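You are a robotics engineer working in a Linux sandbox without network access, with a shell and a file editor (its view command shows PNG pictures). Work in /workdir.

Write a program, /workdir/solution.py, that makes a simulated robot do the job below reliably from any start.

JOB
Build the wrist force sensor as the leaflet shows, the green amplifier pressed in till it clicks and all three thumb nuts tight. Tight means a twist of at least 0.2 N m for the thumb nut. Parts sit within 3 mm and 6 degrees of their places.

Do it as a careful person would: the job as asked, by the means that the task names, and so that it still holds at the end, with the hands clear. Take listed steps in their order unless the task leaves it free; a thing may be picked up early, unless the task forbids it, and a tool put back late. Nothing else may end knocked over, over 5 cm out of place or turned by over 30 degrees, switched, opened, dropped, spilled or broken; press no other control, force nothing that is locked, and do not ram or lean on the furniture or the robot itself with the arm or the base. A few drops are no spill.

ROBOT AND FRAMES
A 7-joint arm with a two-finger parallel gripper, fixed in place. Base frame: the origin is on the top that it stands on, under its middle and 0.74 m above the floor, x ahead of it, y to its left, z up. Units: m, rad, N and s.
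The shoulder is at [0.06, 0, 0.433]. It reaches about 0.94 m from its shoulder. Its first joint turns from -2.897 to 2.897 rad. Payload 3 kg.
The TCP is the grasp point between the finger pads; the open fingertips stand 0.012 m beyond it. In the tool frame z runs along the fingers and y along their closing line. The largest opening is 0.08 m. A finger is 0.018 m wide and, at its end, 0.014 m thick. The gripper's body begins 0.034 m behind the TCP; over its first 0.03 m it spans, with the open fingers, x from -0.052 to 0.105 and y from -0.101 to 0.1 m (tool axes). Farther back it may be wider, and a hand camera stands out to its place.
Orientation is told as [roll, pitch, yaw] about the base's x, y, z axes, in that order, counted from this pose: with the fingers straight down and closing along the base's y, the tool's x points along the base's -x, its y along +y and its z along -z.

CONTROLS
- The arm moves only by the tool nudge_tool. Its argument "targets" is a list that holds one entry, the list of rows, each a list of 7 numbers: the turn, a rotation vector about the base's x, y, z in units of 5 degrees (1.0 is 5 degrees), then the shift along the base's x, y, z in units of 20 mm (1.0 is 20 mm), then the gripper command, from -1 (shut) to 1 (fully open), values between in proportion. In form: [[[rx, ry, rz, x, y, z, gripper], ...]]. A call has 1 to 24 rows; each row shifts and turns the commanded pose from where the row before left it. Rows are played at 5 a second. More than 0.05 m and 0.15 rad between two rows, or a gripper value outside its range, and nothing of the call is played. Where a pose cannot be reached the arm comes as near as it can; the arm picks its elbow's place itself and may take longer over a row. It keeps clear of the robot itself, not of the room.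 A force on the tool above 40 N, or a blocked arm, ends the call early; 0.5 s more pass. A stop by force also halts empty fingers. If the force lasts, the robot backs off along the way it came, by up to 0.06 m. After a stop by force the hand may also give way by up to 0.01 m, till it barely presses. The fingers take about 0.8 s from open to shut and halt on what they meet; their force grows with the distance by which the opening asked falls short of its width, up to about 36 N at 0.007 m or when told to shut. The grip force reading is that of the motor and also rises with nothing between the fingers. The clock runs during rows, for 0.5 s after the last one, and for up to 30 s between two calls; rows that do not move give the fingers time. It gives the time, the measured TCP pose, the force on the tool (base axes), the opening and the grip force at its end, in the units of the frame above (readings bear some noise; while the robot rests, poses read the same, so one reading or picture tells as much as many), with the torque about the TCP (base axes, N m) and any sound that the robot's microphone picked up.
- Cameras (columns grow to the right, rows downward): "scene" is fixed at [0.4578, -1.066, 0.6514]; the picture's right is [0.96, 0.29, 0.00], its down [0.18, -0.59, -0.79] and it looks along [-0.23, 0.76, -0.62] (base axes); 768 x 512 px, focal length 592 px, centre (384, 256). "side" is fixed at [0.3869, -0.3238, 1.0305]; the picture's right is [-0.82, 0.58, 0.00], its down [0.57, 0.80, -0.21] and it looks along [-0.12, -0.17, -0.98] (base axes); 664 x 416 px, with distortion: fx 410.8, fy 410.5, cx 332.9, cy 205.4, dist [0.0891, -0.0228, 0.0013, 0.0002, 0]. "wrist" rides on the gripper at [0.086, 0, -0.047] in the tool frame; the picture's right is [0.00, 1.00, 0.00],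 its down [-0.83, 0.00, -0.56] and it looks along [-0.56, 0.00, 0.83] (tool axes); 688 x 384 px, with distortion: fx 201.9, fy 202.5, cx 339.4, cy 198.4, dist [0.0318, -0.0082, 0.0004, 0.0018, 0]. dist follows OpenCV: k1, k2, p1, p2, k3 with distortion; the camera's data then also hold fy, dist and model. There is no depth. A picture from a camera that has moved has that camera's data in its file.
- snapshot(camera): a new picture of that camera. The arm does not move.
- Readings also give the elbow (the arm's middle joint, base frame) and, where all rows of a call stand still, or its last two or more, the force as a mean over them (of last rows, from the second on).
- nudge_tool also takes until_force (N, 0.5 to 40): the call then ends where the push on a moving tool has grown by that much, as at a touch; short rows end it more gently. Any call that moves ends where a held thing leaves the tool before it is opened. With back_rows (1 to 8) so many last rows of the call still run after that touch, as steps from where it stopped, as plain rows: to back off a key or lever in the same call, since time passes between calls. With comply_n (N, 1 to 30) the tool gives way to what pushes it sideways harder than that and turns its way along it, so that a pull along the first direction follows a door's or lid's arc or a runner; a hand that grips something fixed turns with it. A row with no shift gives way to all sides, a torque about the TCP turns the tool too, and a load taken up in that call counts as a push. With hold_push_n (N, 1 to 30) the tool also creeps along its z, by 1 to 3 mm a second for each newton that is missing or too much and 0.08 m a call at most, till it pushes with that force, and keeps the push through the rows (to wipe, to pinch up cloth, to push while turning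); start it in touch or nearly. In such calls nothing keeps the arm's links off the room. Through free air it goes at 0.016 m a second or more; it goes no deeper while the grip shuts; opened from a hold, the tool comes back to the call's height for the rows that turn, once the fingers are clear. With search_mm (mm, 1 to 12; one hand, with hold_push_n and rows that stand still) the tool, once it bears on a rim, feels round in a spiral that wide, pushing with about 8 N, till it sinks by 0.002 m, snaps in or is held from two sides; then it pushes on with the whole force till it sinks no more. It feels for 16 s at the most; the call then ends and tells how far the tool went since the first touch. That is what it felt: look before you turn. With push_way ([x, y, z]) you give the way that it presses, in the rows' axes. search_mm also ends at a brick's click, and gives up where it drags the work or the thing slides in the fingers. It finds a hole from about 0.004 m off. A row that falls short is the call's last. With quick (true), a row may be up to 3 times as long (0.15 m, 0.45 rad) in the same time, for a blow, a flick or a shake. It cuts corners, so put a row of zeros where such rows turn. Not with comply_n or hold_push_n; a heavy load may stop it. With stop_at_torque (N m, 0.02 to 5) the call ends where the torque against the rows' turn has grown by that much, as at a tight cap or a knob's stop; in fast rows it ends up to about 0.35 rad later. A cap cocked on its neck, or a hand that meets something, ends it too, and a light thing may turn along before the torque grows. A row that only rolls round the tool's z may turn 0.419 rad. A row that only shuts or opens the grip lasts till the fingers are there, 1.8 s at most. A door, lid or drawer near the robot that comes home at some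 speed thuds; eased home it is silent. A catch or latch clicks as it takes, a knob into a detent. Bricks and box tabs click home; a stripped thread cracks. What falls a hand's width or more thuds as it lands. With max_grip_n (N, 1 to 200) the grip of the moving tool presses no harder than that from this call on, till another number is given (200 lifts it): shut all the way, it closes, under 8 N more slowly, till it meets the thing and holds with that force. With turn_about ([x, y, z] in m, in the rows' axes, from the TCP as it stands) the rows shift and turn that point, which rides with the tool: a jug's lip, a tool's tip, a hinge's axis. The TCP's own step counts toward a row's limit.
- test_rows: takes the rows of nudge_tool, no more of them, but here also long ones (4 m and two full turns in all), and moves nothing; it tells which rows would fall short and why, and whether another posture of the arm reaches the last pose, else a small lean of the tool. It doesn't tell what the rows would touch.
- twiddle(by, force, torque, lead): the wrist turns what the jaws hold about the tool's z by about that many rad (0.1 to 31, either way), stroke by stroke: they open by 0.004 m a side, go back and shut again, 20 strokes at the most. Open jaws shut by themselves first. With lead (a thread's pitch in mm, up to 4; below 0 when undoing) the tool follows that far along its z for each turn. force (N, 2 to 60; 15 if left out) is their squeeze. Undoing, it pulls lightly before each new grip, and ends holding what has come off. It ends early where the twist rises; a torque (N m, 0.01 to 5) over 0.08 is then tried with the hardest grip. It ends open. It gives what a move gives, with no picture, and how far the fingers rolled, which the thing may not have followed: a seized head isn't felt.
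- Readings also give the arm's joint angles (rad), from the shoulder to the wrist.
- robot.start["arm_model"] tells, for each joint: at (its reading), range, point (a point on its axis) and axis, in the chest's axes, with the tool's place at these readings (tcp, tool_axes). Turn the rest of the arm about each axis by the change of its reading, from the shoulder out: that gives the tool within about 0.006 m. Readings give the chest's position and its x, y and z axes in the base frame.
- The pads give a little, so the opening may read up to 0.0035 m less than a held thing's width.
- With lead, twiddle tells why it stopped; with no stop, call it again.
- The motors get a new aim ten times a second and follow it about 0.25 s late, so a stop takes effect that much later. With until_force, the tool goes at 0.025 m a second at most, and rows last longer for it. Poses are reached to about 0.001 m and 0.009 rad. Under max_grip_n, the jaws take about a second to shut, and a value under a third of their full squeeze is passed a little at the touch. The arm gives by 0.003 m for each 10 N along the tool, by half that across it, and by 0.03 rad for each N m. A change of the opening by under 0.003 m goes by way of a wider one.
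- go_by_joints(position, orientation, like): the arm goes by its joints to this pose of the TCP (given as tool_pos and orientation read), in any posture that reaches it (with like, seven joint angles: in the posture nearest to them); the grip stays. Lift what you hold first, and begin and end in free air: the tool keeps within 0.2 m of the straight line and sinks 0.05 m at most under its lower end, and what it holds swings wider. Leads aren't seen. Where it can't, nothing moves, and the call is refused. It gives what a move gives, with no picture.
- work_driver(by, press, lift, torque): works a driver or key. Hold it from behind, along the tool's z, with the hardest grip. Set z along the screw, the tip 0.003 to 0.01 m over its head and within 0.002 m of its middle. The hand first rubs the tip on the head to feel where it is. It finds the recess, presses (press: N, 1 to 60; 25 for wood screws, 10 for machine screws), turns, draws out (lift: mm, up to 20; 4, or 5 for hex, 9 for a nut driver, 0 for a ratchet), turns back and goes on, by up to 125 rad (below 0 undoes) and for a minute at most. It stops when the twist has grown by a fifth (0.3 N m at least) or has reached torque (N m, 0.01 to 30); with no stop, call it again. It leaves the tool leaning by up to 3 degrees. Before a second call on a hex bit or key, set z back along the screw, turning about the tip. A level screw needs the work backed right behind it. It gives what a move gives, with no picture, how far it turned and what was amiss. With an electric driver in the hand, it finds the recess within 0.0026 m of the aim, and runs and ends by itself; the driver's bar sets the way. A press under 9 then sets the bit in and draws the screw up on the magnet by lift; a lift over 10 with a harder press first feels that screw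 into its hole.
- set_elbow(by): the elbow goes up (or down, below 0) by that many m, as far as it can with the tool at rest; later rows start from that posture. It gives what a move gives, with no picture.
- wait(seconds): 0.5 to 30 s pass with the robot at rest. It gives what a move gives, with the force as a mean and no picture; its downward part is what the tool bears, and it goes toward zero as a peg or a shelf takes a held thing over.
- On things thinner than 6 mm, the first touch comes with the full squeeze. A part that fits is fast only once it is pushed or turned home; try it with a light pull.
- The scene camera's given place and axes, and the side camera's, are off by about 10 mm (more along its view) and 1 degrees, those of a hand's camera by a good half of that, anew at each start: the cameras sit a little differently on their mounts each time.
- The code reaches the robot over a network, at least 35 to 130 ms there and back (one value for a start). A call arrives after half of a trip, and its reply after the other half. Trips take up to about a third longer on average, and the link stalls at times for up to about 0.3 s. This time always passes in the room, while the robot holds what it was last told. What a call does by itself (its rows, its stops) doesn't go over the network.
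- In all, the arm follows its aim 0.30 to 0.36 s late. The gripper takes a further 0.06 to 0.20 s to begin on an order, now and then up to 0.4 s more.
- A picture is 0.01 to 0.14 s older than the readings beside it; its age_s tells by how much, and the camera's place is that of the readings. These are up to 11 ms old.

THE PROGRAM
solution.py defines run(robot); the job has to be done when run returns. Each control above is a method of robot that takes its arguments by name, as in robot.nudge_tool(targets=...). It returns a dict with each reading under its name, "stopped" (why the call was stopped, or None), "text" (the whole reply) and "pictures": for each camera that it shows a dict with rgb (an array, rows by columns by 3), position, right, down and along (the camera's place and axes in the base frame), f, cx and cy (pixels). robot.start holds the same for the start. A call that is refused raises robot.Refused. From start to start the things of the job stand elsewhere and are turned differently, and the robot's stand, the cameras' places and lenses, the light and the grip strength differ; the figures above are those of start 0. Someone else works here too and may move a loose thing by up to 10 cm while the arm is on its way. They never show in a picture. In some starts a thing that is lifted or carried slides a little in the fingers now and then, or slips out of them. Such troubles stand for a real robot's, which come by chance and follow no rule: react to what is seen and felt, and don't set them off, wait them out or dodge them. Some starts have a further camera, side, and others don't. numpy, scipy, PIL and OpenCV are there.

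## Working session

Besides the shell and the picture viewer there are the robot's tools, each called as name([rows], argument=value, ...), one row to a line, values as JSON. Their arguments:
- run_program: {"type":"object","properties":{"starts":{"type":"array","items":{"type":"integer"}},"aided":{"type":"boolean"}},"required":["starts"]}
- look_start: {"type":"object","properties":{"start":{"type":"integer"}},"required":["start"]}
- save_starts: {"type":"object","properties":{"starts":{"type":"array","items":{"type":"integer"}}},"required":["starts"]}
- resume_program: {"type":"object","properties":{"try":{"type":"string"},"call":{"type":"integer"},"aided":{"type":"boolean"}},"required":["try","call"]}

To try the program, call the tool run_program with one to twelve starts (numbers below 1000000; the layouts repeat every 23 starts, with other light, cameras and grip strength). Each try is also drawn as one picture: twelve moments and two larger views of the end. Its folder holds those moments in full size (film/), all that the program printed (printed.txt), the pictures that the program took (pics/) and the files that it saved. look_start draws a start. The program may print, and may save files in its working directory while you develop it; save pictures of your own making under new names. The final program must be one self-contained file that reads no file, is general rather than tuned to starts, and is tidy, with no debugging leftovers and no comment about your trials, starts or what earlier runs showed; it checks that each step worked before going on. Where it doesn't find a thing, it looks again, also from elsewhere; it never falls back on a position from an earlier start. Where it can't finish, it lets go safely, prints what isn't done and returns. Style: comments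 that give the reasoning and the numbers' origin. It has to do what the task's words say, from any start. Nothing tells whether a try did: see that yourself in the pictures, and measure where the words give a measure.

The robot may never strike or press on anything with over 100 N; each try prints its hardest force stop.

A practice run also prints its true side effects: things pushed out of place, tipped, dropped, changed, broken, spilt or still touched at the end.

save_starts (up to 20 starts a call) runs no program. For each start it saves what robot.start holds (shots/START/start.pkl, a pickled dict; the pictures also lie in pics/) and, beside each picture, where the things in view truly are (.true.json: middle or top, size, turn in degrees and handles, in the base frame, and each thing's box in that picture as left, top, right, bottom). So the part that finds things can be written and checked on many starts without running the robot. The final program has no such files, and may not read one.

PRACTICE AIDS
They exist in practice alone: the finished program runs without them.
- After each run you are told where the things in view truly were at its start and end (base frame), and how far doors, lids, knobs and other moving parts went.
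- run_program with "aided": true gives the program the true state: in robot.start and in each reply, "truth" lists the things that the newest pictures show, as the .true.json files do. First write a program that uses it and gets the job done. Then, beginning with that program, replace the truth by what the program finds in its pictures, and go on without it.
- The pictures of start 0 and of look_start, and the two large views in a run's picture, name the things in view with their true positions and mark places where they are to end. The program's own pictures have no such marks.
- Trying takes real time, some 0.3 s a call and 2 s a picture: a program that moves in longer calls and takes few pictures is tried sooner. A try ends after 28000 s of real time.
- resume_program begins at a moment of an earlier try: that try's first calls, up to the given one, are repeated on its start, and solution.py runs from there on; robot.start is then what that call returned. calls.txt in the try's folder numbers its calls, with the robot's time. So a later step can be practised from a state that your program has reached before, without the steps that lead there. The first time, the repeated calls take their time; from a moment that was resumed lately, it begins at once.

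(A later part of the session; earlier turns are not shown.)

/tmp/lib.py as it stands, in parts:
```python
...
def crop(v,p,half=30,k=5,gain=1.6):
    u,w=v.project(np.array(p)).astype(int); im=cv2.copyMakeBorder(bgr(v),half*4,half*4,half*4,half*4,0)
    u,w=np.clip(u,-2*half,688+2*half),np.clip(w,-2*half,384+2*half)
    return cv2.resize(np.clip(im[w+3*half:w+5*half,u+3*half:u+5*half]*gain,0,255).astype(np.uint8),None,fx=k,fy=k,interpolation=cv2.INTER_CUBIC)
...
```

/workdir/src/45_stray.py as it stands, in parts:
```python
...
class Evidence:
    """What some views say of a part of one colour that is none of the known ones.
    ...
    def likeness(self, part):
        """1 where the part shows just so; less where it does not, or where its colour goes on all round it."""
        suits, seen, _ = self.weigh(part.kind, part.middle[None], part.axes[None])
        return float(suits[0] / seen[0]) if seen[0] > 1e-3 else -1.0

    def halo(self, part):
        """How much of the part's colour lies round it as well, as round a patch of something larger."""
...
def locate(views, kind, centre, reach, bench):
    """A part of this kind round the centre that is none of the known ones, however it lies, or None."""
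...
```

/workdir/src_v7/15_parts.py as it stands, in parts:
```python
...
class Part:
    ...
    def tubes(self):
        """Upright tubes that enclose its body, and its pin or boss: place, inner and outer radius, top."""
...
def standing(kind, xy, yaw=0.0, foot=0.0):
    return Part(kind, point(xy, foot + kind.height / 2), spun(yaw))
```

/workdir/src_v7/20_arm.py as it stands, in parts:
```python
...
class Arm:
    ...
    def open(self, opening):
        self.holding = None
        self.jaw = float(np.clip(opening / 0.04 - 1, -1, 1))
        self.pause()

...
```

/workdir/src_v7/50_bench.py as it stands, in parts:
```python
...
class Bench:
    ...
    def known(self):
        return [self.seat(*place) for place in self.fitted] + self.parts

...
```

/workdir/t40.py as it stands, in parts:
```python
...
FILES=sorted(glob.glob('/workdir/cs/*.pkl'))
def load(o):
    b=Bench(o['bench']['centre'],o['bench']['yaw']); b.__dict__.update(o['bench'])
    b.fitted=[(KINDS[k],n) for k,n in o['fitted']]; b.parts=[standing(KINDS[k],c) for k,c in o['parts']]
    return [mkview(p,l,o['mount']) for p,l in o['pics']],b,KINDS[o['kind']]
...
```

```bash
cd /workdir; (python t40.py all near > e1.txt 2>&1 &) ; cat > t69.py <<'E'
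from t40 import *
lib.P=print
ims=[]
for i in map(int,sys.argv[1:]):
    o=pickle.load(open(FILES[i],'rb')); views,b,k=load(o); t=o['tgt']
    ims.append(np.hstack([crop(v,t['centre'],30,4) for v in views]+[np.zeros((240,240,3),np.uint8)]*(4-len(views))))
    p=locate(views,k,o['c'][:2],0.2,b)
    if t['tilt']<5:
        q=standing(k,t['centre'],0,t['foot_top_z'][0]); e=Evidence(views,k,b.known(),b.tubes())
        print(i,'true',t['centre'],'likeness',round(e.likeness(q),2),'halo',round(e.halo(q),2))
cv2.imwrite('v/a.png',np.vstack(ims))
E
python t69.py 12 126 139 143 73
```

```text
RES locate load cell [('cell', [321.3, -308.1, 31.7], 6, 0.42), ('cell', [352.7, -349.2, 25.7], 13, -0.4), ('cell', [358.4, -353.5, 24.4], 6, -0.36), ('cell', [301.1, -290.9, 24.0], 0, -0.4)]
12 true [0.322, -0.304, 0.029] likeness 0.68 halo 0.25
RES locate load cell [('cell', [363.2, 254.7, 24.5], 1, 0.33), ('cell', [414.1, 299.7, 15.3], 4, -0.46), ('cell', [395.5, 194.6, 25.2], 1, -0.28), ('cell', [391.2, 297.3, 22.2], 11, -0.44)]
126 true [0.362, 0.254, 0.029] likeness 0.63 halo 0.34
RES locate load cell [('cell', [347.6, -244.4, 29.6], 1, 0.38), ('cell', [370.1, -334.1, 25.7], 8, -0.26), ('cell', [305.2, -307.1, 24.1], 0, -0.56), ('cell', [368.5, -336.3, 24.2], 1, -0.33)]
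139 true [0.347, -0.245, 0.035] likeness 0.73 halo 0.36
RES locate load cell [('cell', [347.7, -244.1, 30.4], 1, 0.37), ('cell', [370.2, -333.7, 26.3], 11, -0.24), ('cell', [309.1, -302.1, 31.0], 132, -0.68), ('cell', [369.4, -333.9, 26.0], 10, -0.26)]
143 true [0.347, -0.245, 0.035] likeness 0.72 halo 0.36
RES locate load cap [(' cap', [281.2, -415.6, 28.1], 1, 0.92), (' cap', [278.4, -415.8, 36.2], 68, 0.53), (' cap', [281.7, -415.9, 29.1], 72, 0.97), (' cap', [259.7, -403.5, 65.9], 93, -0.63)]
RES hollow 1 [-0.25 -0.21]
RES hollow -1 []
73 true [0.282, -0.416, 0.028] likeness 0.94 halo 0.0
```

View /workdir/v/a.png

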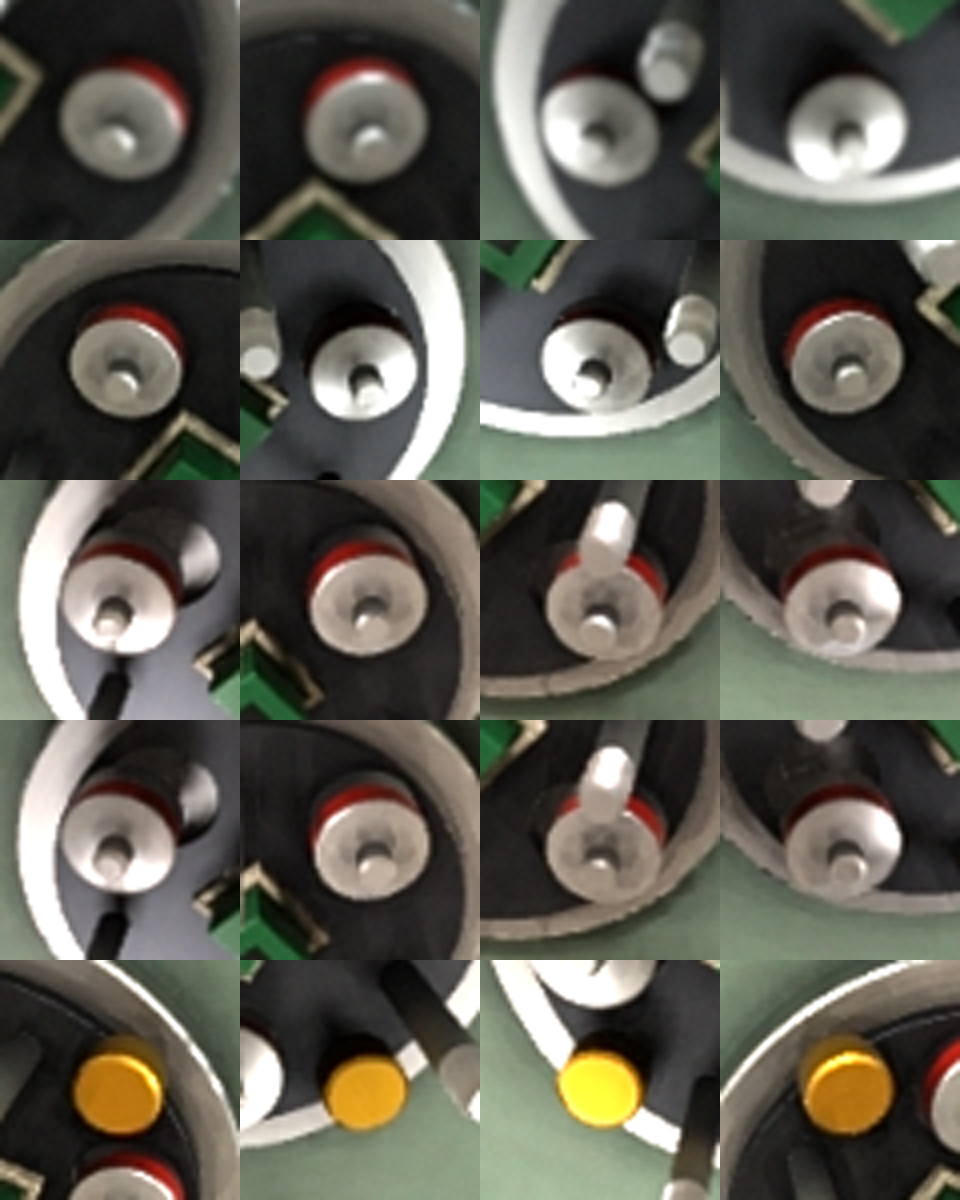

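```bash
cd /workdir && ls && cat e1.txt | tail -40 && echo ---- && tail -40 e0.txt && pgrep -af t40; nproc
```

```text
__pycache__
base.py
bench_16.pkl
bench_18.pkl
brief.py
cal.pkl
cell0.pkl
cell1.pkl
cs
dev.py
e0.txt
e1.txt
expA.py
expB.py
exph.py
final.sh
final_v1.py
geo.py
inject.py
kin.py
lib.py
mk.sh
mont.py
nud.pkl
pics
prep.py
probe_lib.py
probe_slip.py
res.sh
run_probe.py
runs
shots
show.py
slipstat.py
solution.py
src
src_v1
src_v2
src_v3
src_v4
src_v5
src_v6
src_v7
start0
t1.py
t10.py
t11.py
t12.py
t13.py
t14.py
t15.py
t16.py
t17.py
t18.py
t19.py
t2.py
t20.py
t21.py
t22.py
t3.py
t30.py
t31.py
t32.py
t33.py
t34.py
t35.py
t36.py
t37.py
t38.py
t39.py
t4.py
t40.py
t41.py
t42.py
t43.py
t44.py
t45.py
t46.py
t47.py
t48.py
t5.py
t50.py
t51.py
t52.py
t53.py
t54.py
t55.py
t56.py
t6.py
t60.py
t61.py
t62.py
t63.py
t64.py
t65.py
t66.py
t67.py
t68.py
t69.py
t7.py
t8.py
t9.py
tilts.py
v
v_amp66.png
v_cap.png
v_leaf.png
v_map19.png
v_nut88.png
v_nutmask.png
v_pose.png
x.pkl
----
12 32_start21 232 load cell [0.322, -0.304, 0.029] 0 z0.14 d0.00 off 4
37 32_start21 1236 thumb nut [0.389, -0.315, 0.061] 0 z0.15 d0.00 tilt 179/0
82 33_start10 1092 thumb nut [0.276, -0.461, 0.012] 44 z0.14 d0.04 None
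95 33_start21 354 tool plate [0.461, -0.312, 0.035] 25 z0.14 d0.00 off 3
102 33_start21 650 thumb nut [0.328, -0.308, 0.061] 0 z0.14 d0.00 tilt 169/0
122 33_start21 1515 thumb nut [0.316, -0.212, 0.008] 0 z0.14 d0.05 None
124 33_start21 1541 thumb nut [0.316, -0.212, 0.008] 0 z0.14 d0.02 tilt 150/0
126 33_start2 91 load cell [0.362, 0.254, 0.029] 0 z0.14 d0.00 None
128 33_start2 117 load cell [0.362, 0.254, 0.029] 0 z0.14 d0.00 None
135 33_start2 401 load cap [0.351, 0.173, 0.009] 90 z0.14 d0.03 tilt 65/90
139 33_start9 182 load cell [0.347, -0.245, 0.035] 0 z0.15 d0.01 None
141 33_start9 208 load cell [0.347, -0.245, 0.035] 0 z0.14 d0.00 None
143 33_start9 234 load cell [0.347, -0.245, 0.035] 0 z0.15 d0.00 None
144 33_start9 247 load cell [0.347, -0.245, 0.035] 0 z0.31 d0.13 None
157 33_start9 790 preload bush [0.323, -0.355, 0.01] 90 z0.14 d0.04 None
159 33_start9 816 preload bush [0.323, -0.355, 0.01] 90 z0.14 d0.00 None
160 33_start9 829 preload bush [0.323, -0.355, 0.01] 90 z0.31 d0.08 None
163 33_start9 863 preload bush [0.323, -0.355, 0.01] 90 z0.15 d0.00 None
164 33_start9 924 preload bush [0.323, -0.355, 0.01] 90 z0.15 d0.09 off 87
165 33_start9 956 preload bush [0.323, -0.355, 0.01] 90 z0.15 d0.09 off 94
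166 33_start9 988 preload bush [0.323, -0.355, 0.01] 90 z0.15 d0.09 None
170 33_start9 1107 preload bush [0.323, -0.355, 0.01] 90 z0.31 d0.08 None
done 116 410
2
```

```bash
cd /workdir && wc -l src/* && cat src/45_stray.py && cat t40.py
```

```text
    63 src/10_head.py
   142 src/15_parts.py
   292 src/20_arm.py
    94 src/30_view.py
   108 src/35_fit.py
   128 src/40_find.py
   175 src/45_stray.py
   227 src/50_bench.py
   202 src/60_plan.py
   506 src/70_build.py
  1937 total


# ---------------------------------------------------------------- parts that lie anyhow

def outline_pixels(view, part):
    return cv2.convexHull(view.project(part.points).astype(np.float32))[:, 0]


def surfaces(view, kind):
    """How well each pixel suits a part's plain surface, and how well its markings: 1 if it does, -1 if not."""
    plain, marked = colour_masks(view)[kind.colour], view.bright < -0.3
    if kind is CELL:
        # Much else is of metal, but nothing else is red, so the band counts double. Upright faces
        # mirror the bench, so its colour in a darker shade tells nothing either way.
        red = (view.warm > 0.3) & (view.green < -0.25)
        return np.select([red | view.bench & marked, plain], [0, 1], -1), 4 * red - 2
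    if kind is NUT:   # a shadow is dark as well, so only the blackest counts, and the pixel that blur takes off
        core = (view.bright < -1.6) & (view.green < 0.05) | (view.bright < -0.3) & (view.green < -0.1)
        plain = cv2.dilate((core & (abs(view.warm) < 0.25)).astype(np.uint8), np.ones((3, 3))) > 0
    if kind is AMPLIFIER:   # its chip is small enough to take on some green from round it
        marked &= view.green < 0.3
    return 2 * plain - 1, 2 * marked - 1


class Evidence:
    """What some views say of a part of one colour that is none of the known ones.

    Each view has four layers: the two surfaces, the strength of edges, and one. All are zero where the hand
    or a known part of that colour shows.
    """

    def __init__(self, views, kind, known=(), tubes=()):
        self.views, self.layers = views, []
        self.screens = [(xy, outer, top) for xy, _, outer, top in tubes if outer >= DISC_R]
        for view in views:
            slope = np.sqrt(sum(cv2.Sobel(view.even, -1, *way) ** 2 for way in ((0, 1), (1, 0))).mean(2)) / 8
            layers = np.dstack([*surfaces(view, kind), slope / (slope + 10), np.ones_like(slope)]).astype(np.float32)
            free = np.ones(slope.shape, np.uint8)
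            free[int(view.finger_row):] = 0
            for part in known:
                if part.kind.colour == kind.colour:
                    cv2.fillConvexPoly(free, np.rint(outline_pixels(view, part)).astype(np.int32), 0)
            self.layers.append(layers * cv2.erode(free, np.ones((3, 3)))[..., None])

    def read(self, view, layers, points):
        """The layers at these points; zero where the sensor or a large part hides them from this view."""
        values, rays = view.sample(layers, points), view.place - points
        for xy, radius, top in self.screens:
            if apart(xy, points[0, 0]) < radius + 0.08:
                offset, rise = points[..., :2] - xy, (top - points[..., 2:]).clip(0)
                beyond = offset + rays[..., :2] * rise / rays[..., 2:]
                values[((offset ** 2).sum(2) > radius ** 2) & ((beyond ** 2).sum(2) < radius ** 2)] = 0
        return values

    def weigh(self, kind, middles, axes):
        """For each pose: the area that suits the part less that which does not, the area seen, and edge strength."""
        def turned(vectors):
            return vectors @ axes.transpose(0, 2, 1)

        (places, normals, marks), (edges, before, after) = skin(kind), rims(kind)
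        places, edges = turned(places) + middles[:, None], turned(edges) + middles[:, None]
        normals, before, after = turned(normals), turned(before), turned(after)
        suits = seen = strength = length = 1e-9
        for view, layers in zip(self.views, self.layers):
            rays, values = view.place - places, self.read(view, layers, places)
            area = (normals * rays).sum(2).clip(0) / np.linalg.norm(rays, axis=2) ** 3
            suits += (area * np.where(marks, values[..., 1], values[..., 0])).sum(1)
            seen += (area * values[..., 3]).sum(1)
            rays, values = view.place - edges, self.read(view, layers, edges)
            facing = ((before * rays).sum(2) > 0) | ((after * rays).sum(2) > 0)
            strength += (facing * values[..., 2]).sum(1)
            length += (facing * values[..., 3]).sum(1)
        return suits, seen, strength / length

    def likeness(self, part):
        """1 where the part shows just so; less where it does not, or where its colour goes on all round it."""
        suits, seen, _ = self.weigh(part.kind, part.middle[None], part.axes[None])
        return float(suits[0] / seen[0]) if seen[0] > 1e-3 else -1.0

    def halo(self, part):
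        """How much of the part's colour lies round it as well, as round a patch of something larger."""
        around = []
        for view, layers in zip(self.views, self.layers):
            rim = outline_pixels(view, part)
            outward = rim - rim.mean(0)
            size = np.linalg.norm(outward, axis=1, keepdims=True) + 1e-6
            around.append(read_pixels(layers, rim + outward * (0.2 + 3 / size)))
        around = np.concatenate(around)
        return around[:, 0].clip(0).sum() / max(1, around[:, 3].sum())

    def spots(self, kind, centre, reach, bench):
        """The likeliest middles round centre: where all views show the part's colour, on the bench or the sensor."""
        cell = (6 if kind in LARGE else 3) * MM
        half = 2 * np.ceil(kind.radius / cell) * cell
        radius = np.linalg.norm(level_grid((0, 0), half, cell, 0), axis=2) / kind.radius
        body, around = (radius < 1) & (radius > 0.8 * (kind is RING)), (radius > 1.4) & (radius < 2)
        grids = np.array([level_grid(centre, reach, cell, z) for z in kind.height / 2 + np.arange(0, 90, 10) * MM])
        shown = sum(view.sample(layers[..., :1 + (kind is CELL)].clip(0).sum(2), grids)
                    for view, layers in zip(self.views, self.layers))
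        score = np.array([cv2.filter2D(level, -1, body / body.sum() - around / around.sum()) for level in shown])
        aside, z = np.linalg.norm(grids[..., :2] - bench.centre, axis=3), grids[..., 2]
        score[(aside > RIM_R) & (z > z[0]) | (aside < DISC_R) & (z < bench.deck)] = 0
        spots = []
        while len(spots) < 4 and score.max() > 0.3:
            spots.append(grids.reshape(-1, 3)[score.argmax()])
            score[:, np.linalg.norm(grids[0, ..., :2] - spots[-1][:2], axis=2) < 2 * kind.radius] = 0
        return spots

    def best_pose(self, kind, spot, bench):
        """Tries many poses round the spot, then ever closer ones round the better of them. Gives merit and part.

        Things come to rest low, so height counts against a pose. A part and the same part upside down look
        much alike, so poses are also tried turned over.
        """
        random = np.random.default_rng(0)
        axes = Rotation.random(1500, random_state=random)
        if kind in LARGE:   # they do not fall far enough to end on edge
            axes = Rotation.from_rotvec(random.normal(0, 0.25, (600, 3)))
        middles = spot + random.normal(0, 2 * MM, (len(axes), 3))
        usual = None
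        for spread in np.geomspace(1, 0.06, 16):
            matrices = axes.as_matrix()
            edge = rims(kind)[0] @ matrices.transpose(0, 2, 1)
            depth, offset = -edge[..., 2].min(1), middles[:, :2] - bench.centre
            floor = bench.deck * (np.linalg.norm(edge[..., :2] + offset[:, None], axis=2) < DISC_R)
            aloft = np.maximum(middles[:, 2], (floor - edge[..., 2]).max(1))
            middles[:, 2] = np.where(np.linalg.norm(offset, axis=1) < RIM_R + 0.7 * kind.radius, aloft, depth)
            suits, seen, edges = self.weigh(kind, middles, matrices)
            usual = usual or np.median(seen)
            merit = suits / usual + 4 * edges - 0.4 * depth / kind.radius
            order = np.argsort(-merit)
            best = Part(kind, middles[order[0]], matrices[order[0]])
            parents = np.repeat(order[:max(4, int(50 * spread))], int(250 / max(4, 50 * spread)))
            change = random.normal(0, spread, (len(parents), 6)) * (np.arange(len(parents)) > 0)[:, None]
            over = (random.random(len(parents)) < 0.2) & change.any(1) & (kind not in LARGE)
            axes = (Rotation.from_rotvec(change[:, 3:] * 3 * MM / kind.radius) * axes[parents]
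                    * Rotation.from_euler("x", over * np.pi))
            middles = middles[parents] + change[:, :3] * 2.5 * MM
        return suits[order[0]] * edges[order[0]], best


def hollowness(views, cap, end):
    """How much darker the middle of a cap's top (end 1) or foot (end -1) is than the face round it.

    That is about 0.1 on the plain face and 1.5 at the hole. An end that no view shows gets a value between.
    """
    normal = end * cap.axes[:, 2]
    face = cap.middle + normal * CAP.height / 2
    rings = np.array([face + circle((0, 0), radius, 0)[:, :3] @ cap.axes.T for radius in (6.4 * MM, 2 * MM)])
    steps = [np.subtract(*np.median(view.sample(view.bright, rings), axis=1)) for view in views
             if normal @ (view.place - face) > 0.25 * np.linalg.norm(view.place - face)
             and view.inside(view.project(face)) and view.project(face)[1] < view.finger_row]
    P('RES hollow', end, np.round(steps, 2))  #DEV
    return np.median(steps) if steps else 0.4


def locate(views, kind, centre, reach, bench):
    """A part of this kind round the centre that is none of the known ones, however it lies, or None."""
    evidence = Evidence(views, kind, bench.known(), bench.tubes())
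    rivals = (CAP, BUSH) if kind in (CAP, BUSH) else (kind,)
    parts = [max((evidence.best_pose(rival, spot, bench) for rival in rivals), key=lambda pose: pose[0])[1]
             for spot in evidence.spots(kind, centre, reach, bench)]
    # A real part scores 0.5 to 1. Where the bench was not bare, a likeness may be some other thing, or the floor.
    scores = [(evidence.likeness(part) - evidence.halo(part) - 0.3 * (1 - bench.read(bench.bare, part.points).mean()))
              * (part.kind is kind) for part in parts]
    P('RES locate', kind.name, [(p.kind.name[-4:], np.round(p.middle * 1000, 1).tolist(), round(p.tilt / DEG), round(float(s), 2)) for p, s in zip(parts, scores)])  #DEV
    if max(scores, default=0) < 0.4:
        return None
    part = parts[np.argmax(scores)]
    if kind is NUT and part.middle[2] > NUT_HOME + 4 * MM:   # only a stud holds it so high, and that upright
        return Part(kind, part.middle, np.eye(3), np.inf)
    over = kind is BUSH and part.tilt > 90 * DEG   # a bush is the same either way up
    if kind is CAP:   # a cap's outline is too, but its hole belongs below
        over = hollowness(views, part, 1) > hollowness(views, part, -1)
    return Part(kind, part.middle, part.axes * (1, -1, -1) if over else part.axes, np.inf)
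from lib import *
import lib
lib.P=lambda *a:None
FILES=sorted(glob.glob('/workdir/cs/*.pkl'))
def load(o):
    b=Bench(o['bench']['centre'],o['bench']['yaw']); b.__dict__.update(o['bench'])
    b.fitted=[(KINDS[k],n) for k,n in o['fitted']]; b.parts=[standing(KINDS[k],c) for k,c in o['parts']]
    return [mkview(p,l,o['mount']) for p,l in o['pics']],b,KINDS[o['kind']]
def verdict(o,p,k):
    if p is None: return 'None'
    t=o['tgt']; dt=abs(p.tilt/DEG-t['tilt'])
    if k is BUSH: dt=min(dt,abs(180-p.tilt/DEG-t['tilt']))
    far=o['c'][2]>0.25 or apart(o['c'],t['centre'])>0.055
    if apart(p.xy,t['centre'])>(0.02 if far else 0.0025+0.003*(k is CELL and t['tilt']>20)): return 'off %.0f'%(apart(p.xy,t['centre'])*1000)
    if dt>12 and not far: return 'tilt %d/%d'%(p.tilt/DEG,t['tilt'])
    return ''
if __name__=='__main__':
    t0=time.time(); n=0
    for i,f in enumerate(FILES):
        o=pickle.load(open(f,'rb'))
        if len(sys.argv)>2 and apart(o['tgt']['centre'],o['bench']['centre'])>0.12: continue
        n+=1
        if len(sys.argv)>1 and sys.argv[1]!='all' and n%2!=int(sys.argv[1]): continue
        views,b,k=load(o); p=locate(views,k,o['c'][:2],0.2 if o['c'][2]<0.25 else 0.33,b); v=verdict(o,p,k)
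        if v: print(i,o['run'][1:],o['n'],k.name,o['tgt']['centre'],o['tgt']['tilt'],'z%.2f d%.2f'%(o['c'][2],apart(o['c'],o['tgt']['centre'])),v,flush=True)
    print('done',n,round(time.time()-t0))
```

```bash
cd /workdir && cat src/10_head.py src/15_parts.py src/50_bench.py
```

```text
"""Builds the wrist force sensor in the leaflet's order: amplifier, cells, caps, ring, plate, bushes, nuts.

The cameras find the flange and the parts. Each part is measured again from close by, carried low and
round the sensor, and set in by feel; then the step is checked by depth and by sight, and the amplifier
by its click. A part that gets away is looked for, stood upright on the bench and taken again. At the
end the thumb nuts are tightened in turn, till the wrist reads the twist asked at all three.
"""
from contextlib import suppress
from copy import copy
from dataclasses import dataclass
from functools import cache, cached_property
from itertools import islice, product

import cv2
import numpy as np
from scipy.optimize import least_squares
from scipy.spatial.transform import Rotation

MM = 0.001
DEG = np.pi / 180
UP = np.array([0.0, 0.0, 1.0])


class Trouble(Exception):
    """The work cannot go on; the text says what is amiss."""


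class Dropped(Exception):
    """The part has left the fingers."""


def wrap(angle, period=2 * np.pi):
    return (angle + period / 2) % period - period / 2


def heading(angle):
    return np.array([np.cos(angle), np.sin(angle)])


def bearing(origin, p):
    return np.arctan2(p[1] - origin[1], p[0] - origin[0])


def apart(a, b):
    """Distance in plan."""
    return float(np.hypot(a[0] - b[0], a[1] - b[1]))


def point(xy, z):
    return np.array([xy[0], xy[1], z])


def spun(yaw):
    return Rotation.from_euler("z", yaw).as_matrix()


def arc(origin, a, b, step, long_way=False):
    """Places from a to b, about step apart, that go round the origin."""
    first, turn = bearing(origin, a), wrap(bearing(origin, b) - bearing(origin, a))
    turn -= long_way * np.copysign(2 * np.pi, turn)
    radii = apart(a, origin), apart(b, origin)
    count = int(np.ceil(np.hypot(radii[1] - radii[0], max(radii) * turn) / step)) + 1
    return origin + (np.linspace(*radii, count) * heading(first + np.linspace(0, turn, count))).T


# ---------------------------------------------------------------- the kit

# Sizes as measured in close pictures and with the fingers; heights count from the bench.
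RIM_R, RIM_Z = 66 * MM, 15.5 * MM            # the flange's metal rim
DISC_R, DISC_Z = 55 * MM, 21.7 * MM          # the black disc on it
SOCKET_HALF, SOCKET_Z = 13 * MM, 26 * MM     # middle line of the cream socket's frame
STUD_CIRCLE, STUD_R, STUD_Z = 42 * MM, 4 * MM, 78 * MM
POCKET_CIRCLE = 38 * MM                      # the pockets lie midway between the studs
THIRDS = np.arange(3) * 120 * DEG
RING_WALL = 58.1 * MM                        # radius of the middle of the ring's wall
BOSS_Z, PIN_Z = 21 * MM, 25 * MM             # the tops of the plate's boss and of a cell's pin
BORE_R = 4.8 * MM                            # the holes in the plate and the bushes
NUT_HOME = 68 * MM                           # a tight nut's foot, on the bush
PITCH = 1.25                                 # mm, the usual one for the studs' 8 mm


@dataclass(frozen=True)
class Kind:
    name: str
    colour: str
    radius: float    # of the body
    height: float    # of the body, without a pin or boss
    width: float     # where the fingers take it
    grip: float      # height of the fingertips over its foot
    entry: float     # height of its foot where it meets its place in the sensor
    seat: float      # height of its foot when it is set in


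# Each grip is as low as it can be with the hand's body, which begins 46 mm behind the fingertips,
# still above the studs when the part is seated. So a cell goes by its pin.
AMPLIFIER = Kind("amplifier", "green", *np.array([12.5, 16, 21, 8.5, 26, 22]) * MM)
CELL = Kind("load cell", "metal", *np.array([12.7, 16, 8, 18, 22, 16]) * MM)
CAP = Kind("load cap", "yellow", *np.array([8.5, 11.5, 18, 3, 41, 34]) * MM)
RING = Kind("housing ring", "blue", *np.array([60.3, 30, 4.3, 20, 22, 16]) * MM)
PLATE = Kind("tool plate", "metal", *np.array([60.8, 7, 29.4, 10, 78, 46]) * MM)
BUSH = Kind("preload bush", "yellow", *np.array([9.8, 14.7, 20, 4, 78, 53]) * MM)
NUT = Kind("thumb nut", "black", *np.array([12.4, 16, 26, 4, 78, 76]) * MM)
KINDS = (AMPLIFIER, CELL, CAP, RING, PLATE, BUSH, NUT)
LARGE = (RING, PLATE)
STEPS = [(kind, number) for kind in KINDS for number in range(1 if kind in (AMPLIFIER, *LARGE) else 3)]

# Half sections, from the middle of the foot round to the top: radius and height in mm, and whether
# the stretch up to that corner is a marking: the chip, the red band, a hole.
SECTIONS = {
    AMPLIFIER: [(0, 0, 0), (10.5, 0, 0), (10.5, 16, 0), (4.6, 16, 0), (0, 16, 1)],
    CELL: [(0, 0, 0), (12.7, 0, 0), (12.7, 9.5, 0), (12.7, 15, 1), (12, 16, 0), (4, 16, 0), (4, 25, 0), (0, 25, 0)],
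    CAP: [(0, 0, 0), (4.3, 0, 1), (8.5, 0, 0), (8.5, 11.5, 0), (0, 11.5, 0)],
    RING: [(56, 0, 0), (60.3, 0, 0), (60.3, 30, 0), (56, 30, 0), (56, 0, 0)],
    PLATE: [(0, 0, 0), (60.8, 0, 0), (60.8, 7, 0), (14.7, 7, 0), (14.7, 21, 0), (0, 21, 0)],
    BUSH: [(0, 0, 0), (4.8, 0, 1), (9.8, 0, 0), (9.8, 14.7, 0), (4.8, 14.7, 0), (0, 14.7, 1)],
    NUT: [(0, 0, 0), (9, 0, 0), (9, 4, 0), (12.6, 4, 0), (12.6, 16, 0), (0, 16, 0)],
}


def rounds(kind):
    """Points round a part's axis at unit radius, and the outward direction at each."""
    count = 48 if kind in LARGE else 20
    unit = np.c_[heading((np.arange(count) + 0.5) * 2 * np.pi / count).T, np.zeros(count)]
    if kind is AMPLIFIER:   # it is square
        unit = unit / abs(unit).max(1, keepdims=True)
        return unit, np.trunc(unit * 1.01)
    return unit, unit


@cache
def skin(kind):
    """Patches of a part's surface, from the middle of its body: places, normals times area, and markings."""
    unit, outward = rounds(kind)
    places, normals, marks = [], [], []
    for (r0, z0, _), (r1, z1, marked) in zip(SECTIONS[kind], SECTIONS[kind][1:]):
        steps = int(np.ceil(np.hypot(r1 - r0, z1 - z0) / (12 if kind in LARGE else 4)))
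        for share in (np.arange(steps) + 0.5) / steps:
            r, z = r0 + share * (r1 - r0), z0 + share * (z1 - z0)
            places.append((r * unit + z * UP) * MM - kind.height / 2 * UP)
            normals.append(((z1 - z0) * outward - (r1 - r0) * UP) * 2 * np.pi * r / len(unit) / steps)
            marks += [marked] * len(unit)
    return np.concatenate(places), np.concatenate(normals), np.array(marks, bool)


@cache
def rims(kind):
    """Points on a part's round edges, without the hollow ones: places, and the normals of the faces on both sides."""
    unit, outward = rounds(kind)
    section = np.array(SECTIONS[kind] + SECTIONS[kind][1:2] * (kind is RING))[:, :2] * MM
    ways = np.diff(section, axis=0)
    edges = [[r * unit + (z - kind.height / 2) * UP, a[1] * outward - a[0] * UP, b[1] * outward - b[0] * UP]
             for (r, z), a, b in zip(section[1:], ways, ways[1:]) if a[0] * b[1] >= a[1] * b[0]]
    return np.concatenate(edges, axis=1)


@dataclass(eq=False)
class Part:
    """A part and its pose: the middle of its body, and its axes, of which z points to its top."""
    kind: Kind
    middle: np.ndarray
    axes: np.ndarray
    detail: float = 0.0   # how large it showed when last seen, in pixels to the metre

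    @property
    def xy(self):
        return self.middle[:2]

    @property
    def yaw(self):
        return bearing((0, 0), self.axes[:, 0])

    @property
    def tilt(self):
        return np.arccos(np.clip(self.axes[2, 2], -1, 1))

    @property
    def foot(self):
        return self.points[:, 2].min()

    @property
    def stands(self):
        """Whether it stands upright on the bench. No part can rest there at a small tilt."""
        return self.tilt < (5 if self.kind in LARGE else 25) * DEG and self.middle[2] < self.kind.height / 2 + 3 * MM

    @cached_property
    def points(self):
        return self.middle + np.r_[skin(self.kind)[0], rims(self.kind)[0]] @ self.axes.T

    @cached_property
    def tubes(self):
        """Upright tubes that enclose its body, and its pin or boss: place, inner and outer radius, top."""
        beyond = (self.points - self.middle) @ self.axes[:, 2] > self.kind.height / 2 + 0.1 * MM
        tubes = []
        for points in filter(len, (self.points[~beyond], self.points[beyond])):
            xy = points[:, :2].mean(0)
            radius = np.hypot(*(points[:, :2] - xy).T)
            tubes.append((xy, radius.min() * (self.kind is RING), radius.max(), points[:, 2].max()))
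        return tubes

    def moved(self, shift, turn):
        return Part(self.kind, shift + turn @ self.middle, turn @ self.axes)


def standing(kind, xy, yaw=0.0, foot=0.0):
    return Part(kind, point(xy, foot + kind.height / 2), spun(yaw))


# ---------------------------------------------------------------- what stands where

STAND = np.array([[-0.2, -0.135, 0.0], [0.147, 0.2, 0.1]])   # corners of the stand that carries the robot
KEEP_OFF = 15 * MM     # the arm's controller holds the gripper's body this far from it
MAP_CELL, MAP_HALF = 8 * MM, 0.64
TALLEST = 0.3          # nothing on the bench is as tall, not even the leaflet
SLOPE = 1.4            # the leaflet leans back by 0.19 m over its 0.265 m


def block(*corners):
    """Points about 8 mm apart on the edges of a hand's piece, from its (x, y, z) corners in mm."""
    return np.concatenate([np.linspace(a, b, int(np.linalg.norm(np.subtract(a, b)) / 8) + 2)
                           for a, b in zip(corners, corners[1:] + corners[:1])]) * MM


def slab(x0, x1, half, z):
    return block((x0, -half, z), (x1, -half, z), (x1, half, z), (x0, half, z))


# The hand in the tool's axes, from the robot's data and from pictures of it.
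HAND_BODY = np.concatenate([slab(-15, 15, 101, -34), slab(-5, 5, 101, -34), slab(-19, 19, 101, -50),
                            slab(-25, 25, 101, -72), slab(-30, 30, 101, -92), slab(-52, -34, 17, -43),
                            slab(-52, -34, 17, -64), slab(-52, -34, 17, -85), slab(-55, 55, 60, -130)])
HAND_CAMERA = np.concatenate([block((72, y, -47), (90, y, -37), (105, y, -55), (85, y, -75), (40, y, -100))
                              for y in (-14, 0, 14)])


def finger_points(opening):
    """The fingers are 14 mm thick at their ends and 26 mm at the hand."""
    gap = opening / MM / 2
    finger = np.concatenate([block((-9, gap, z), (9, gap, z), (9, gap + thick, z), (-9, gap + thick, z))
                             for z, thick in ((12, 14), (2, 15), (-10, 19), (-22, 24))])
    return np.concatenate([finger, finger * (1, -1, 1)])


def hand_points(opening):
    return np.concatenate([HAND_BODY, HAND_CAMERA, finger_points(opening)])


def stand_distance(points):
    """From the robot's stand; in plan if the points have no height."""
    low, high = STAND[:, :points.shape[-1]]
    return np.linalg.norm(np.maximum(np.maximum(low - points, points - high), 0), axis=-1)


def depth_in(region):
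    """How far each cell of the map lies inside this region."""
    return cv2.distanceTransform(region.astype(np.uint8), cv2.DIST_L2, 5) * MAP_CELL


class Bench:
    """The sensor as far as it is built, the loose parts, and a map of how high anything else may be."""

    def __init__(self, centre, yaw):
        self.centre, self.yaw = centre, yaw
        self.fitted = []   # kind and number of each part in the sensor
        self.parts = []
        self.failed = []   # grasps that have not worked
        self.grid = level_grid(centre, MAP_HALF, MAP_CELL, 0)
        self.dark = np.zeros(self.grid.shape[:2], bool)
        self.heights = np.full(self.grid.shape[:2], TALLEST, np.float32)
        self.bare = self.clutter = None

    def seat(self, kind, number):
        """A part as it sits in the sensor. The number tells which pocket or stud."""
        yaw = self.yaw + THIRDS[number] + 60 * DEG * (kind in (CELL, CAP))
        radius = {CELL: POCKET_CIRCLE, CAP: POCKET_CIRCLE, BUSH: STUD_CIRCLE, NUT: STUD_CIRCLE}.get(kind, 0)
        foot = NUT_HOME if kind is NUT and (kind, number) in self.fitted else kind.seat
        return standing(kind, self.centre + radius * heading(yaw), yaw, foot)

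    @property
    def deck(self):
        """The lowest level at which a part can lie in the sensor."""
        return BUSH.seat if (PLATE, 0) in self.fitted else CELL.seat

    def short_of(self, kind):
        """Whether fewer parts of this kind are known than the sensor takes."""
        return sum(part.kind is kind for part in self.known()) < sum(other is kind for other, _ in STEPS)

    def known(self):
        return [self.seat(*place) for place in self.fitted] + self.parts

    def tubes(self, skip=None):
        """The flange and the parts as upright tubes: place, inner and outer radius, top."""
        flange = [(self.centre, 0, *size) for size in ((RIM_R, RIM_Z), (DISC_R, DISC_Z), (1.5 * SOCKET_HALF, SOCKET_Z))]
        studs = [(self.centre + STUD_CIRCLE * heading(self.yaw + turn), 0, STUD_R, STUD_Z) for turn in THIRDS]
        return flange + studs + [tube for part in self.known() if part is not skip for tube in part.tubes]

    def outline(self, view):
        """The edges that show on top of the sensor, as far as it is built."""
        first = self.fitted.index((PLATE, 0)) if (PLATE, 0) in self.fitted else 0   # the plate covers all before it
        shown = [self.seat(*place) for place in self.fitted[first:]]
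        edges = [outline_of(part.kind, view, part.xy, part.yaw, 0, part.foot) for part in shown]
        if (RING, 0) not in self.fitted:
            edges.append(flange_outline(view, self.centre, self.yaw))
        return np.concatenate(edges)

    def rough_centre(self, views):
        """The middle of the round patch, as large as the flange, where none of these views shows the bench."""
        cell = 3 * MM
        grid = level_grid(self.centre, 0.21, cell, RIM_Z / 2)
        bare = np.max([view.sample(view.bench, grid) for view in views], axis=0)
        for part in self.parts:
            bare[np.linalg.norm(grid[..., :2] - part.xy, axis=2) < part.kind.radius] = 1
        radius = np.linalg.norm(level_grid((0, 0), 30 * cell, cell, 0), axis=2) / RIM_R
        inside, around = radius < 1, (radius > 1.1) & (radius < 1.35)
        score = cv2.filter2D(bare, -1, around / around.sum() - inside / inside.sum())
        score -= np.linalg.norm(grid[..., :2] - self.centre, axis=2)   # of two alike, the nearer one wins
        return grid.reshape(-1, 3)[score.argmax(), :2]

    def better_place(self, views):
        """The flange's centre and yaw by these views, or None unless they fit clearly better than the old ones."""
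        def shape(values, view):
            moved = copy(self)
            moved.centre, moved.yaw = values[:2], values[2]
            return moved.outline(view)

        old = np.r_[self.centre, self.yaw]
        share = fit(views, shape, old, [0.01 * MM, 0.01 * MM, 0.01 * DEG], (2,))[1]
        tries = [(old, (3, 2)), (old, (14, 8, 4, 2))]
        if len(views) > 1:   # it is followed far only by views from all sides
            rough = self.rough_centre(views)
            tries += [(np.r_[rough, self.yaw + turn], (8, 4, 2)) for turn in np.arange(-40, 41, 10) * DEG]
        # Round edges fit at any yaw, so a large turn has to fit clearly better than a small one.
        new, better = max((fit(views, shape, guess, [4 * MM, 4 * MM, 3 * DEG], reaches) for guess, reaches in tries),
                          key=lambda result: result[1] - 0.1 * (abs(result[0][2] - self.yaw) > 5 * DEG))
        if (CELL, 0) not in self.fitted:   # the socket alone looks the same after a quarter turn
            new[2] = self.yaw + wrap(new[2] - self.yaw, 90 * DEG)
        P('RES recentre', len(views), np.round((new - old) * (1000, 1000, 1 / DEG), 2), round(share, 2), round(better, 2))  #DEV
        return (new[:2], new[2]) if better > max(0.35, share + 0.1) else None

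    def hidden(self, view):
        """The pixels of the hand, and those of the sensor as it will be when it is built."""
        hidden = np.zeros(view.bench.shape, np.uint8)
        hidden[int(view.finger_row):] = 1
        shape = silhouette(view, self.centre, (RIM_R, 0), (RIM_R, RIM_Z), (DISC_R, NUT_HOME + NUT.height))
        return cv2.fillConvexPoly(hidden, shape.astype(np.int32), 1) > 0

    def forget_gone(self, view):
        """Strikes the parts off the list where this view shows the bare bench."""
        bare = cv2.erode((view.bench & ~self.hidden(view)).astype(np.uint8), np.ones((3, 3)))
        self.parts = [part for part in self.parts if view.sample(bare, part.points).mean() < 0.75]

    def notice(self, view):
        """Brings the list of parts up to date with this view."""
        self.forget_gone(view)
        for new in find_parts(view, self.hidden(view)):
            # No two parts stand within 20 mm of each other, and some kinds come only once.
            same = [old for old in self.parts if apart(old.xy, new.xy) < 0.02 and old.kind is not RING is not new.kind
                    or old.kind is new.kind and old.kind in (AMPLIFIER, *LARGE)]
            if all(new.detail > 0.8 * old.detail or apart(old.xy, new.xy) > 0.02 for old in same):
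                self.parts = [part for part in self.parts if part not in same] + [new]

    def map_clutter(self, views):
        """Wherever a ray runs on to the bare bench, nothing stands as high as that ray."""
        for view in views:
            shown = np.arange(len(view.bench))[:, None] < view.finger_row
            self.dark |= view.sample(((view.warm < -0.12) | (view.bright < -0.6)) & shown, self.grid) > 0.5
            for z in (0.0, 0.03, 0.05, 0.07, 0.1, 0.14, 0.2):
                self.heights[(view.sample(view.bench & shown, self.grid + z * UP) > 0.9) & (self.heights > z)] = z
        # The kit's own parts, and what they hide, are accounted for one by one.
        for xy, radius in [(self.centre, RIM_R)] + [(part.xy, part.kind.radius) for part in self.parts]:
            self.heights[self.distance(xy) < max(radius + 10 * MM, 35 * MM)] = 0
        self.bare = cv2.morphologyEx((self.heights == 0).astype(np.uint8), cv2.MORPH_OPEN, np.ones((5, 5)))
        top = max(cv2.findContours(self.bare, cv2.RETR_EXTERNAL, cv2.CHAIN_APPROX_SIMPLE)[0], key=cv2.contourArea)
        top = cv2.erode(cv2.fillConvexPoly(np.zeros_like(self.bare), cv2.convexHull(top), 1), np.ones((3, 3)))
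        # Beyond the bench's edge, dark is the floor; and the robot's stand is known.
        free = self.dark & (top == 0) | (stand_distance(self.grid[..., :2]) < 20 * MM)
        clutter = cv2.morphologyEx(np.where(free, 0, self.heights), cv2.MORPH_OPEN, np.ones((3, 3)))
        clutter = cv2.GaussianBlur(cv2.dilate(clutter, np.ones((3, 3))), (0, 0), 1)
        # What no ray passes over is the leaflet or lies behind it, and rises from its foot no more steeply.
        self.clutter = np.minimum(clutter, 0.02 + SLOPE * depth_in(clutter > 0.02))

    def distance(self, xy):
        return np.linalg.norm(self.grid[..., :2] - xy, axis=2)

    def read(self, layer, points):
        """A layer of the map under these points."""
        return read_pixels(layer, (points[..., :2] - self.grid[0, 0, :2]) / MAP_CELL)

    def intrusion(self, points):
        """The share of these points that lie where something unknown may stand."""
        return np.clip((self.read(self.clutter, points) - points[:, 2]) / 0.02, 0, 1).mean()

    def ceiling(self, a, b):
        """The tallest unknown thing that the hand, 0.11 m in radius, may pass on its way round the shoulder."""
        way = arc(SHOULDER, gate(a), gate(b), 0.03)
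        return float(self.clutter[np.any([self.distance(xy) < 0.12 for xy in way], axis=0)].max(initial=0))

    def clearance(self, points, skip=None):
        """The least distance from these points to the sensor and to the loose parts."""
        least = 1.0
        for xy, inner, outer, top in self.tubes(skip):
            if apart(xy, points[0]) < 0.3:
                radius = np.hypot(*(points[:, :2] - xy).T)
                aside = np.maximum(radius - outer, inner - radius)
                least = min(least, np.hypot(aside.clip(0), (points[:, 2] - top).clip(0)).min())
        return least

    def lift_needed(self, points, margin):
        """How far each set of points has to rise to pass over everything by the margin.

        Someone may have moved a part unseen, so the tallest one, the ring, is reckoned with everywhere.
        """
        top = np.maximum(self.read(self.clutter, points), RING.height)
        top[stand_distance(points[..., :2]) < KEEP_OFF + 2 * MM] = STAND[1, 2] + KEEP_OFF
        for xy, _, outer, height in self.tubes():
            if height > RING.height:
                top = np.maximum(top, height * (np.linalg.norm(points[..., :2] - xy, axis=-1) < outer + margin))
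        return (top + margin - points[..., 2]).max(-1)

    def free_spots(self, kind, near):
        """Places on the bare bench within easy reach, the roomiest and nearest first."""
        room = depth_in(self.bare)
        for xy, _, outer, _ in self.tubes():
            room = np.minimum(room, self.distance(xy) - outer)
        reach = self.distance(SHOULDER)
        # To take the part again, the hand's body has to fit in beside the sensor and other tall things.
        headroom = np.minimum(self.distance(self.centre) - RIM_R, depth_in(self.clutter < 0.05)) - 0.06
        score = np.minimum(np.minimum(room - kind.radius, headroom), 0.06) - 0.1 * self.distance(near)
        score[(room < kind.radius + 15 * MM) | (reach < GATE + 0.02) | (reach > 0.66)] = -1
        while score.max() > -1:
            xy = self.grid.reshape(-1, 3)[score.argmax(), :2]
            score[self.distance(xy) < 0.05] = -1
            yield xy
```

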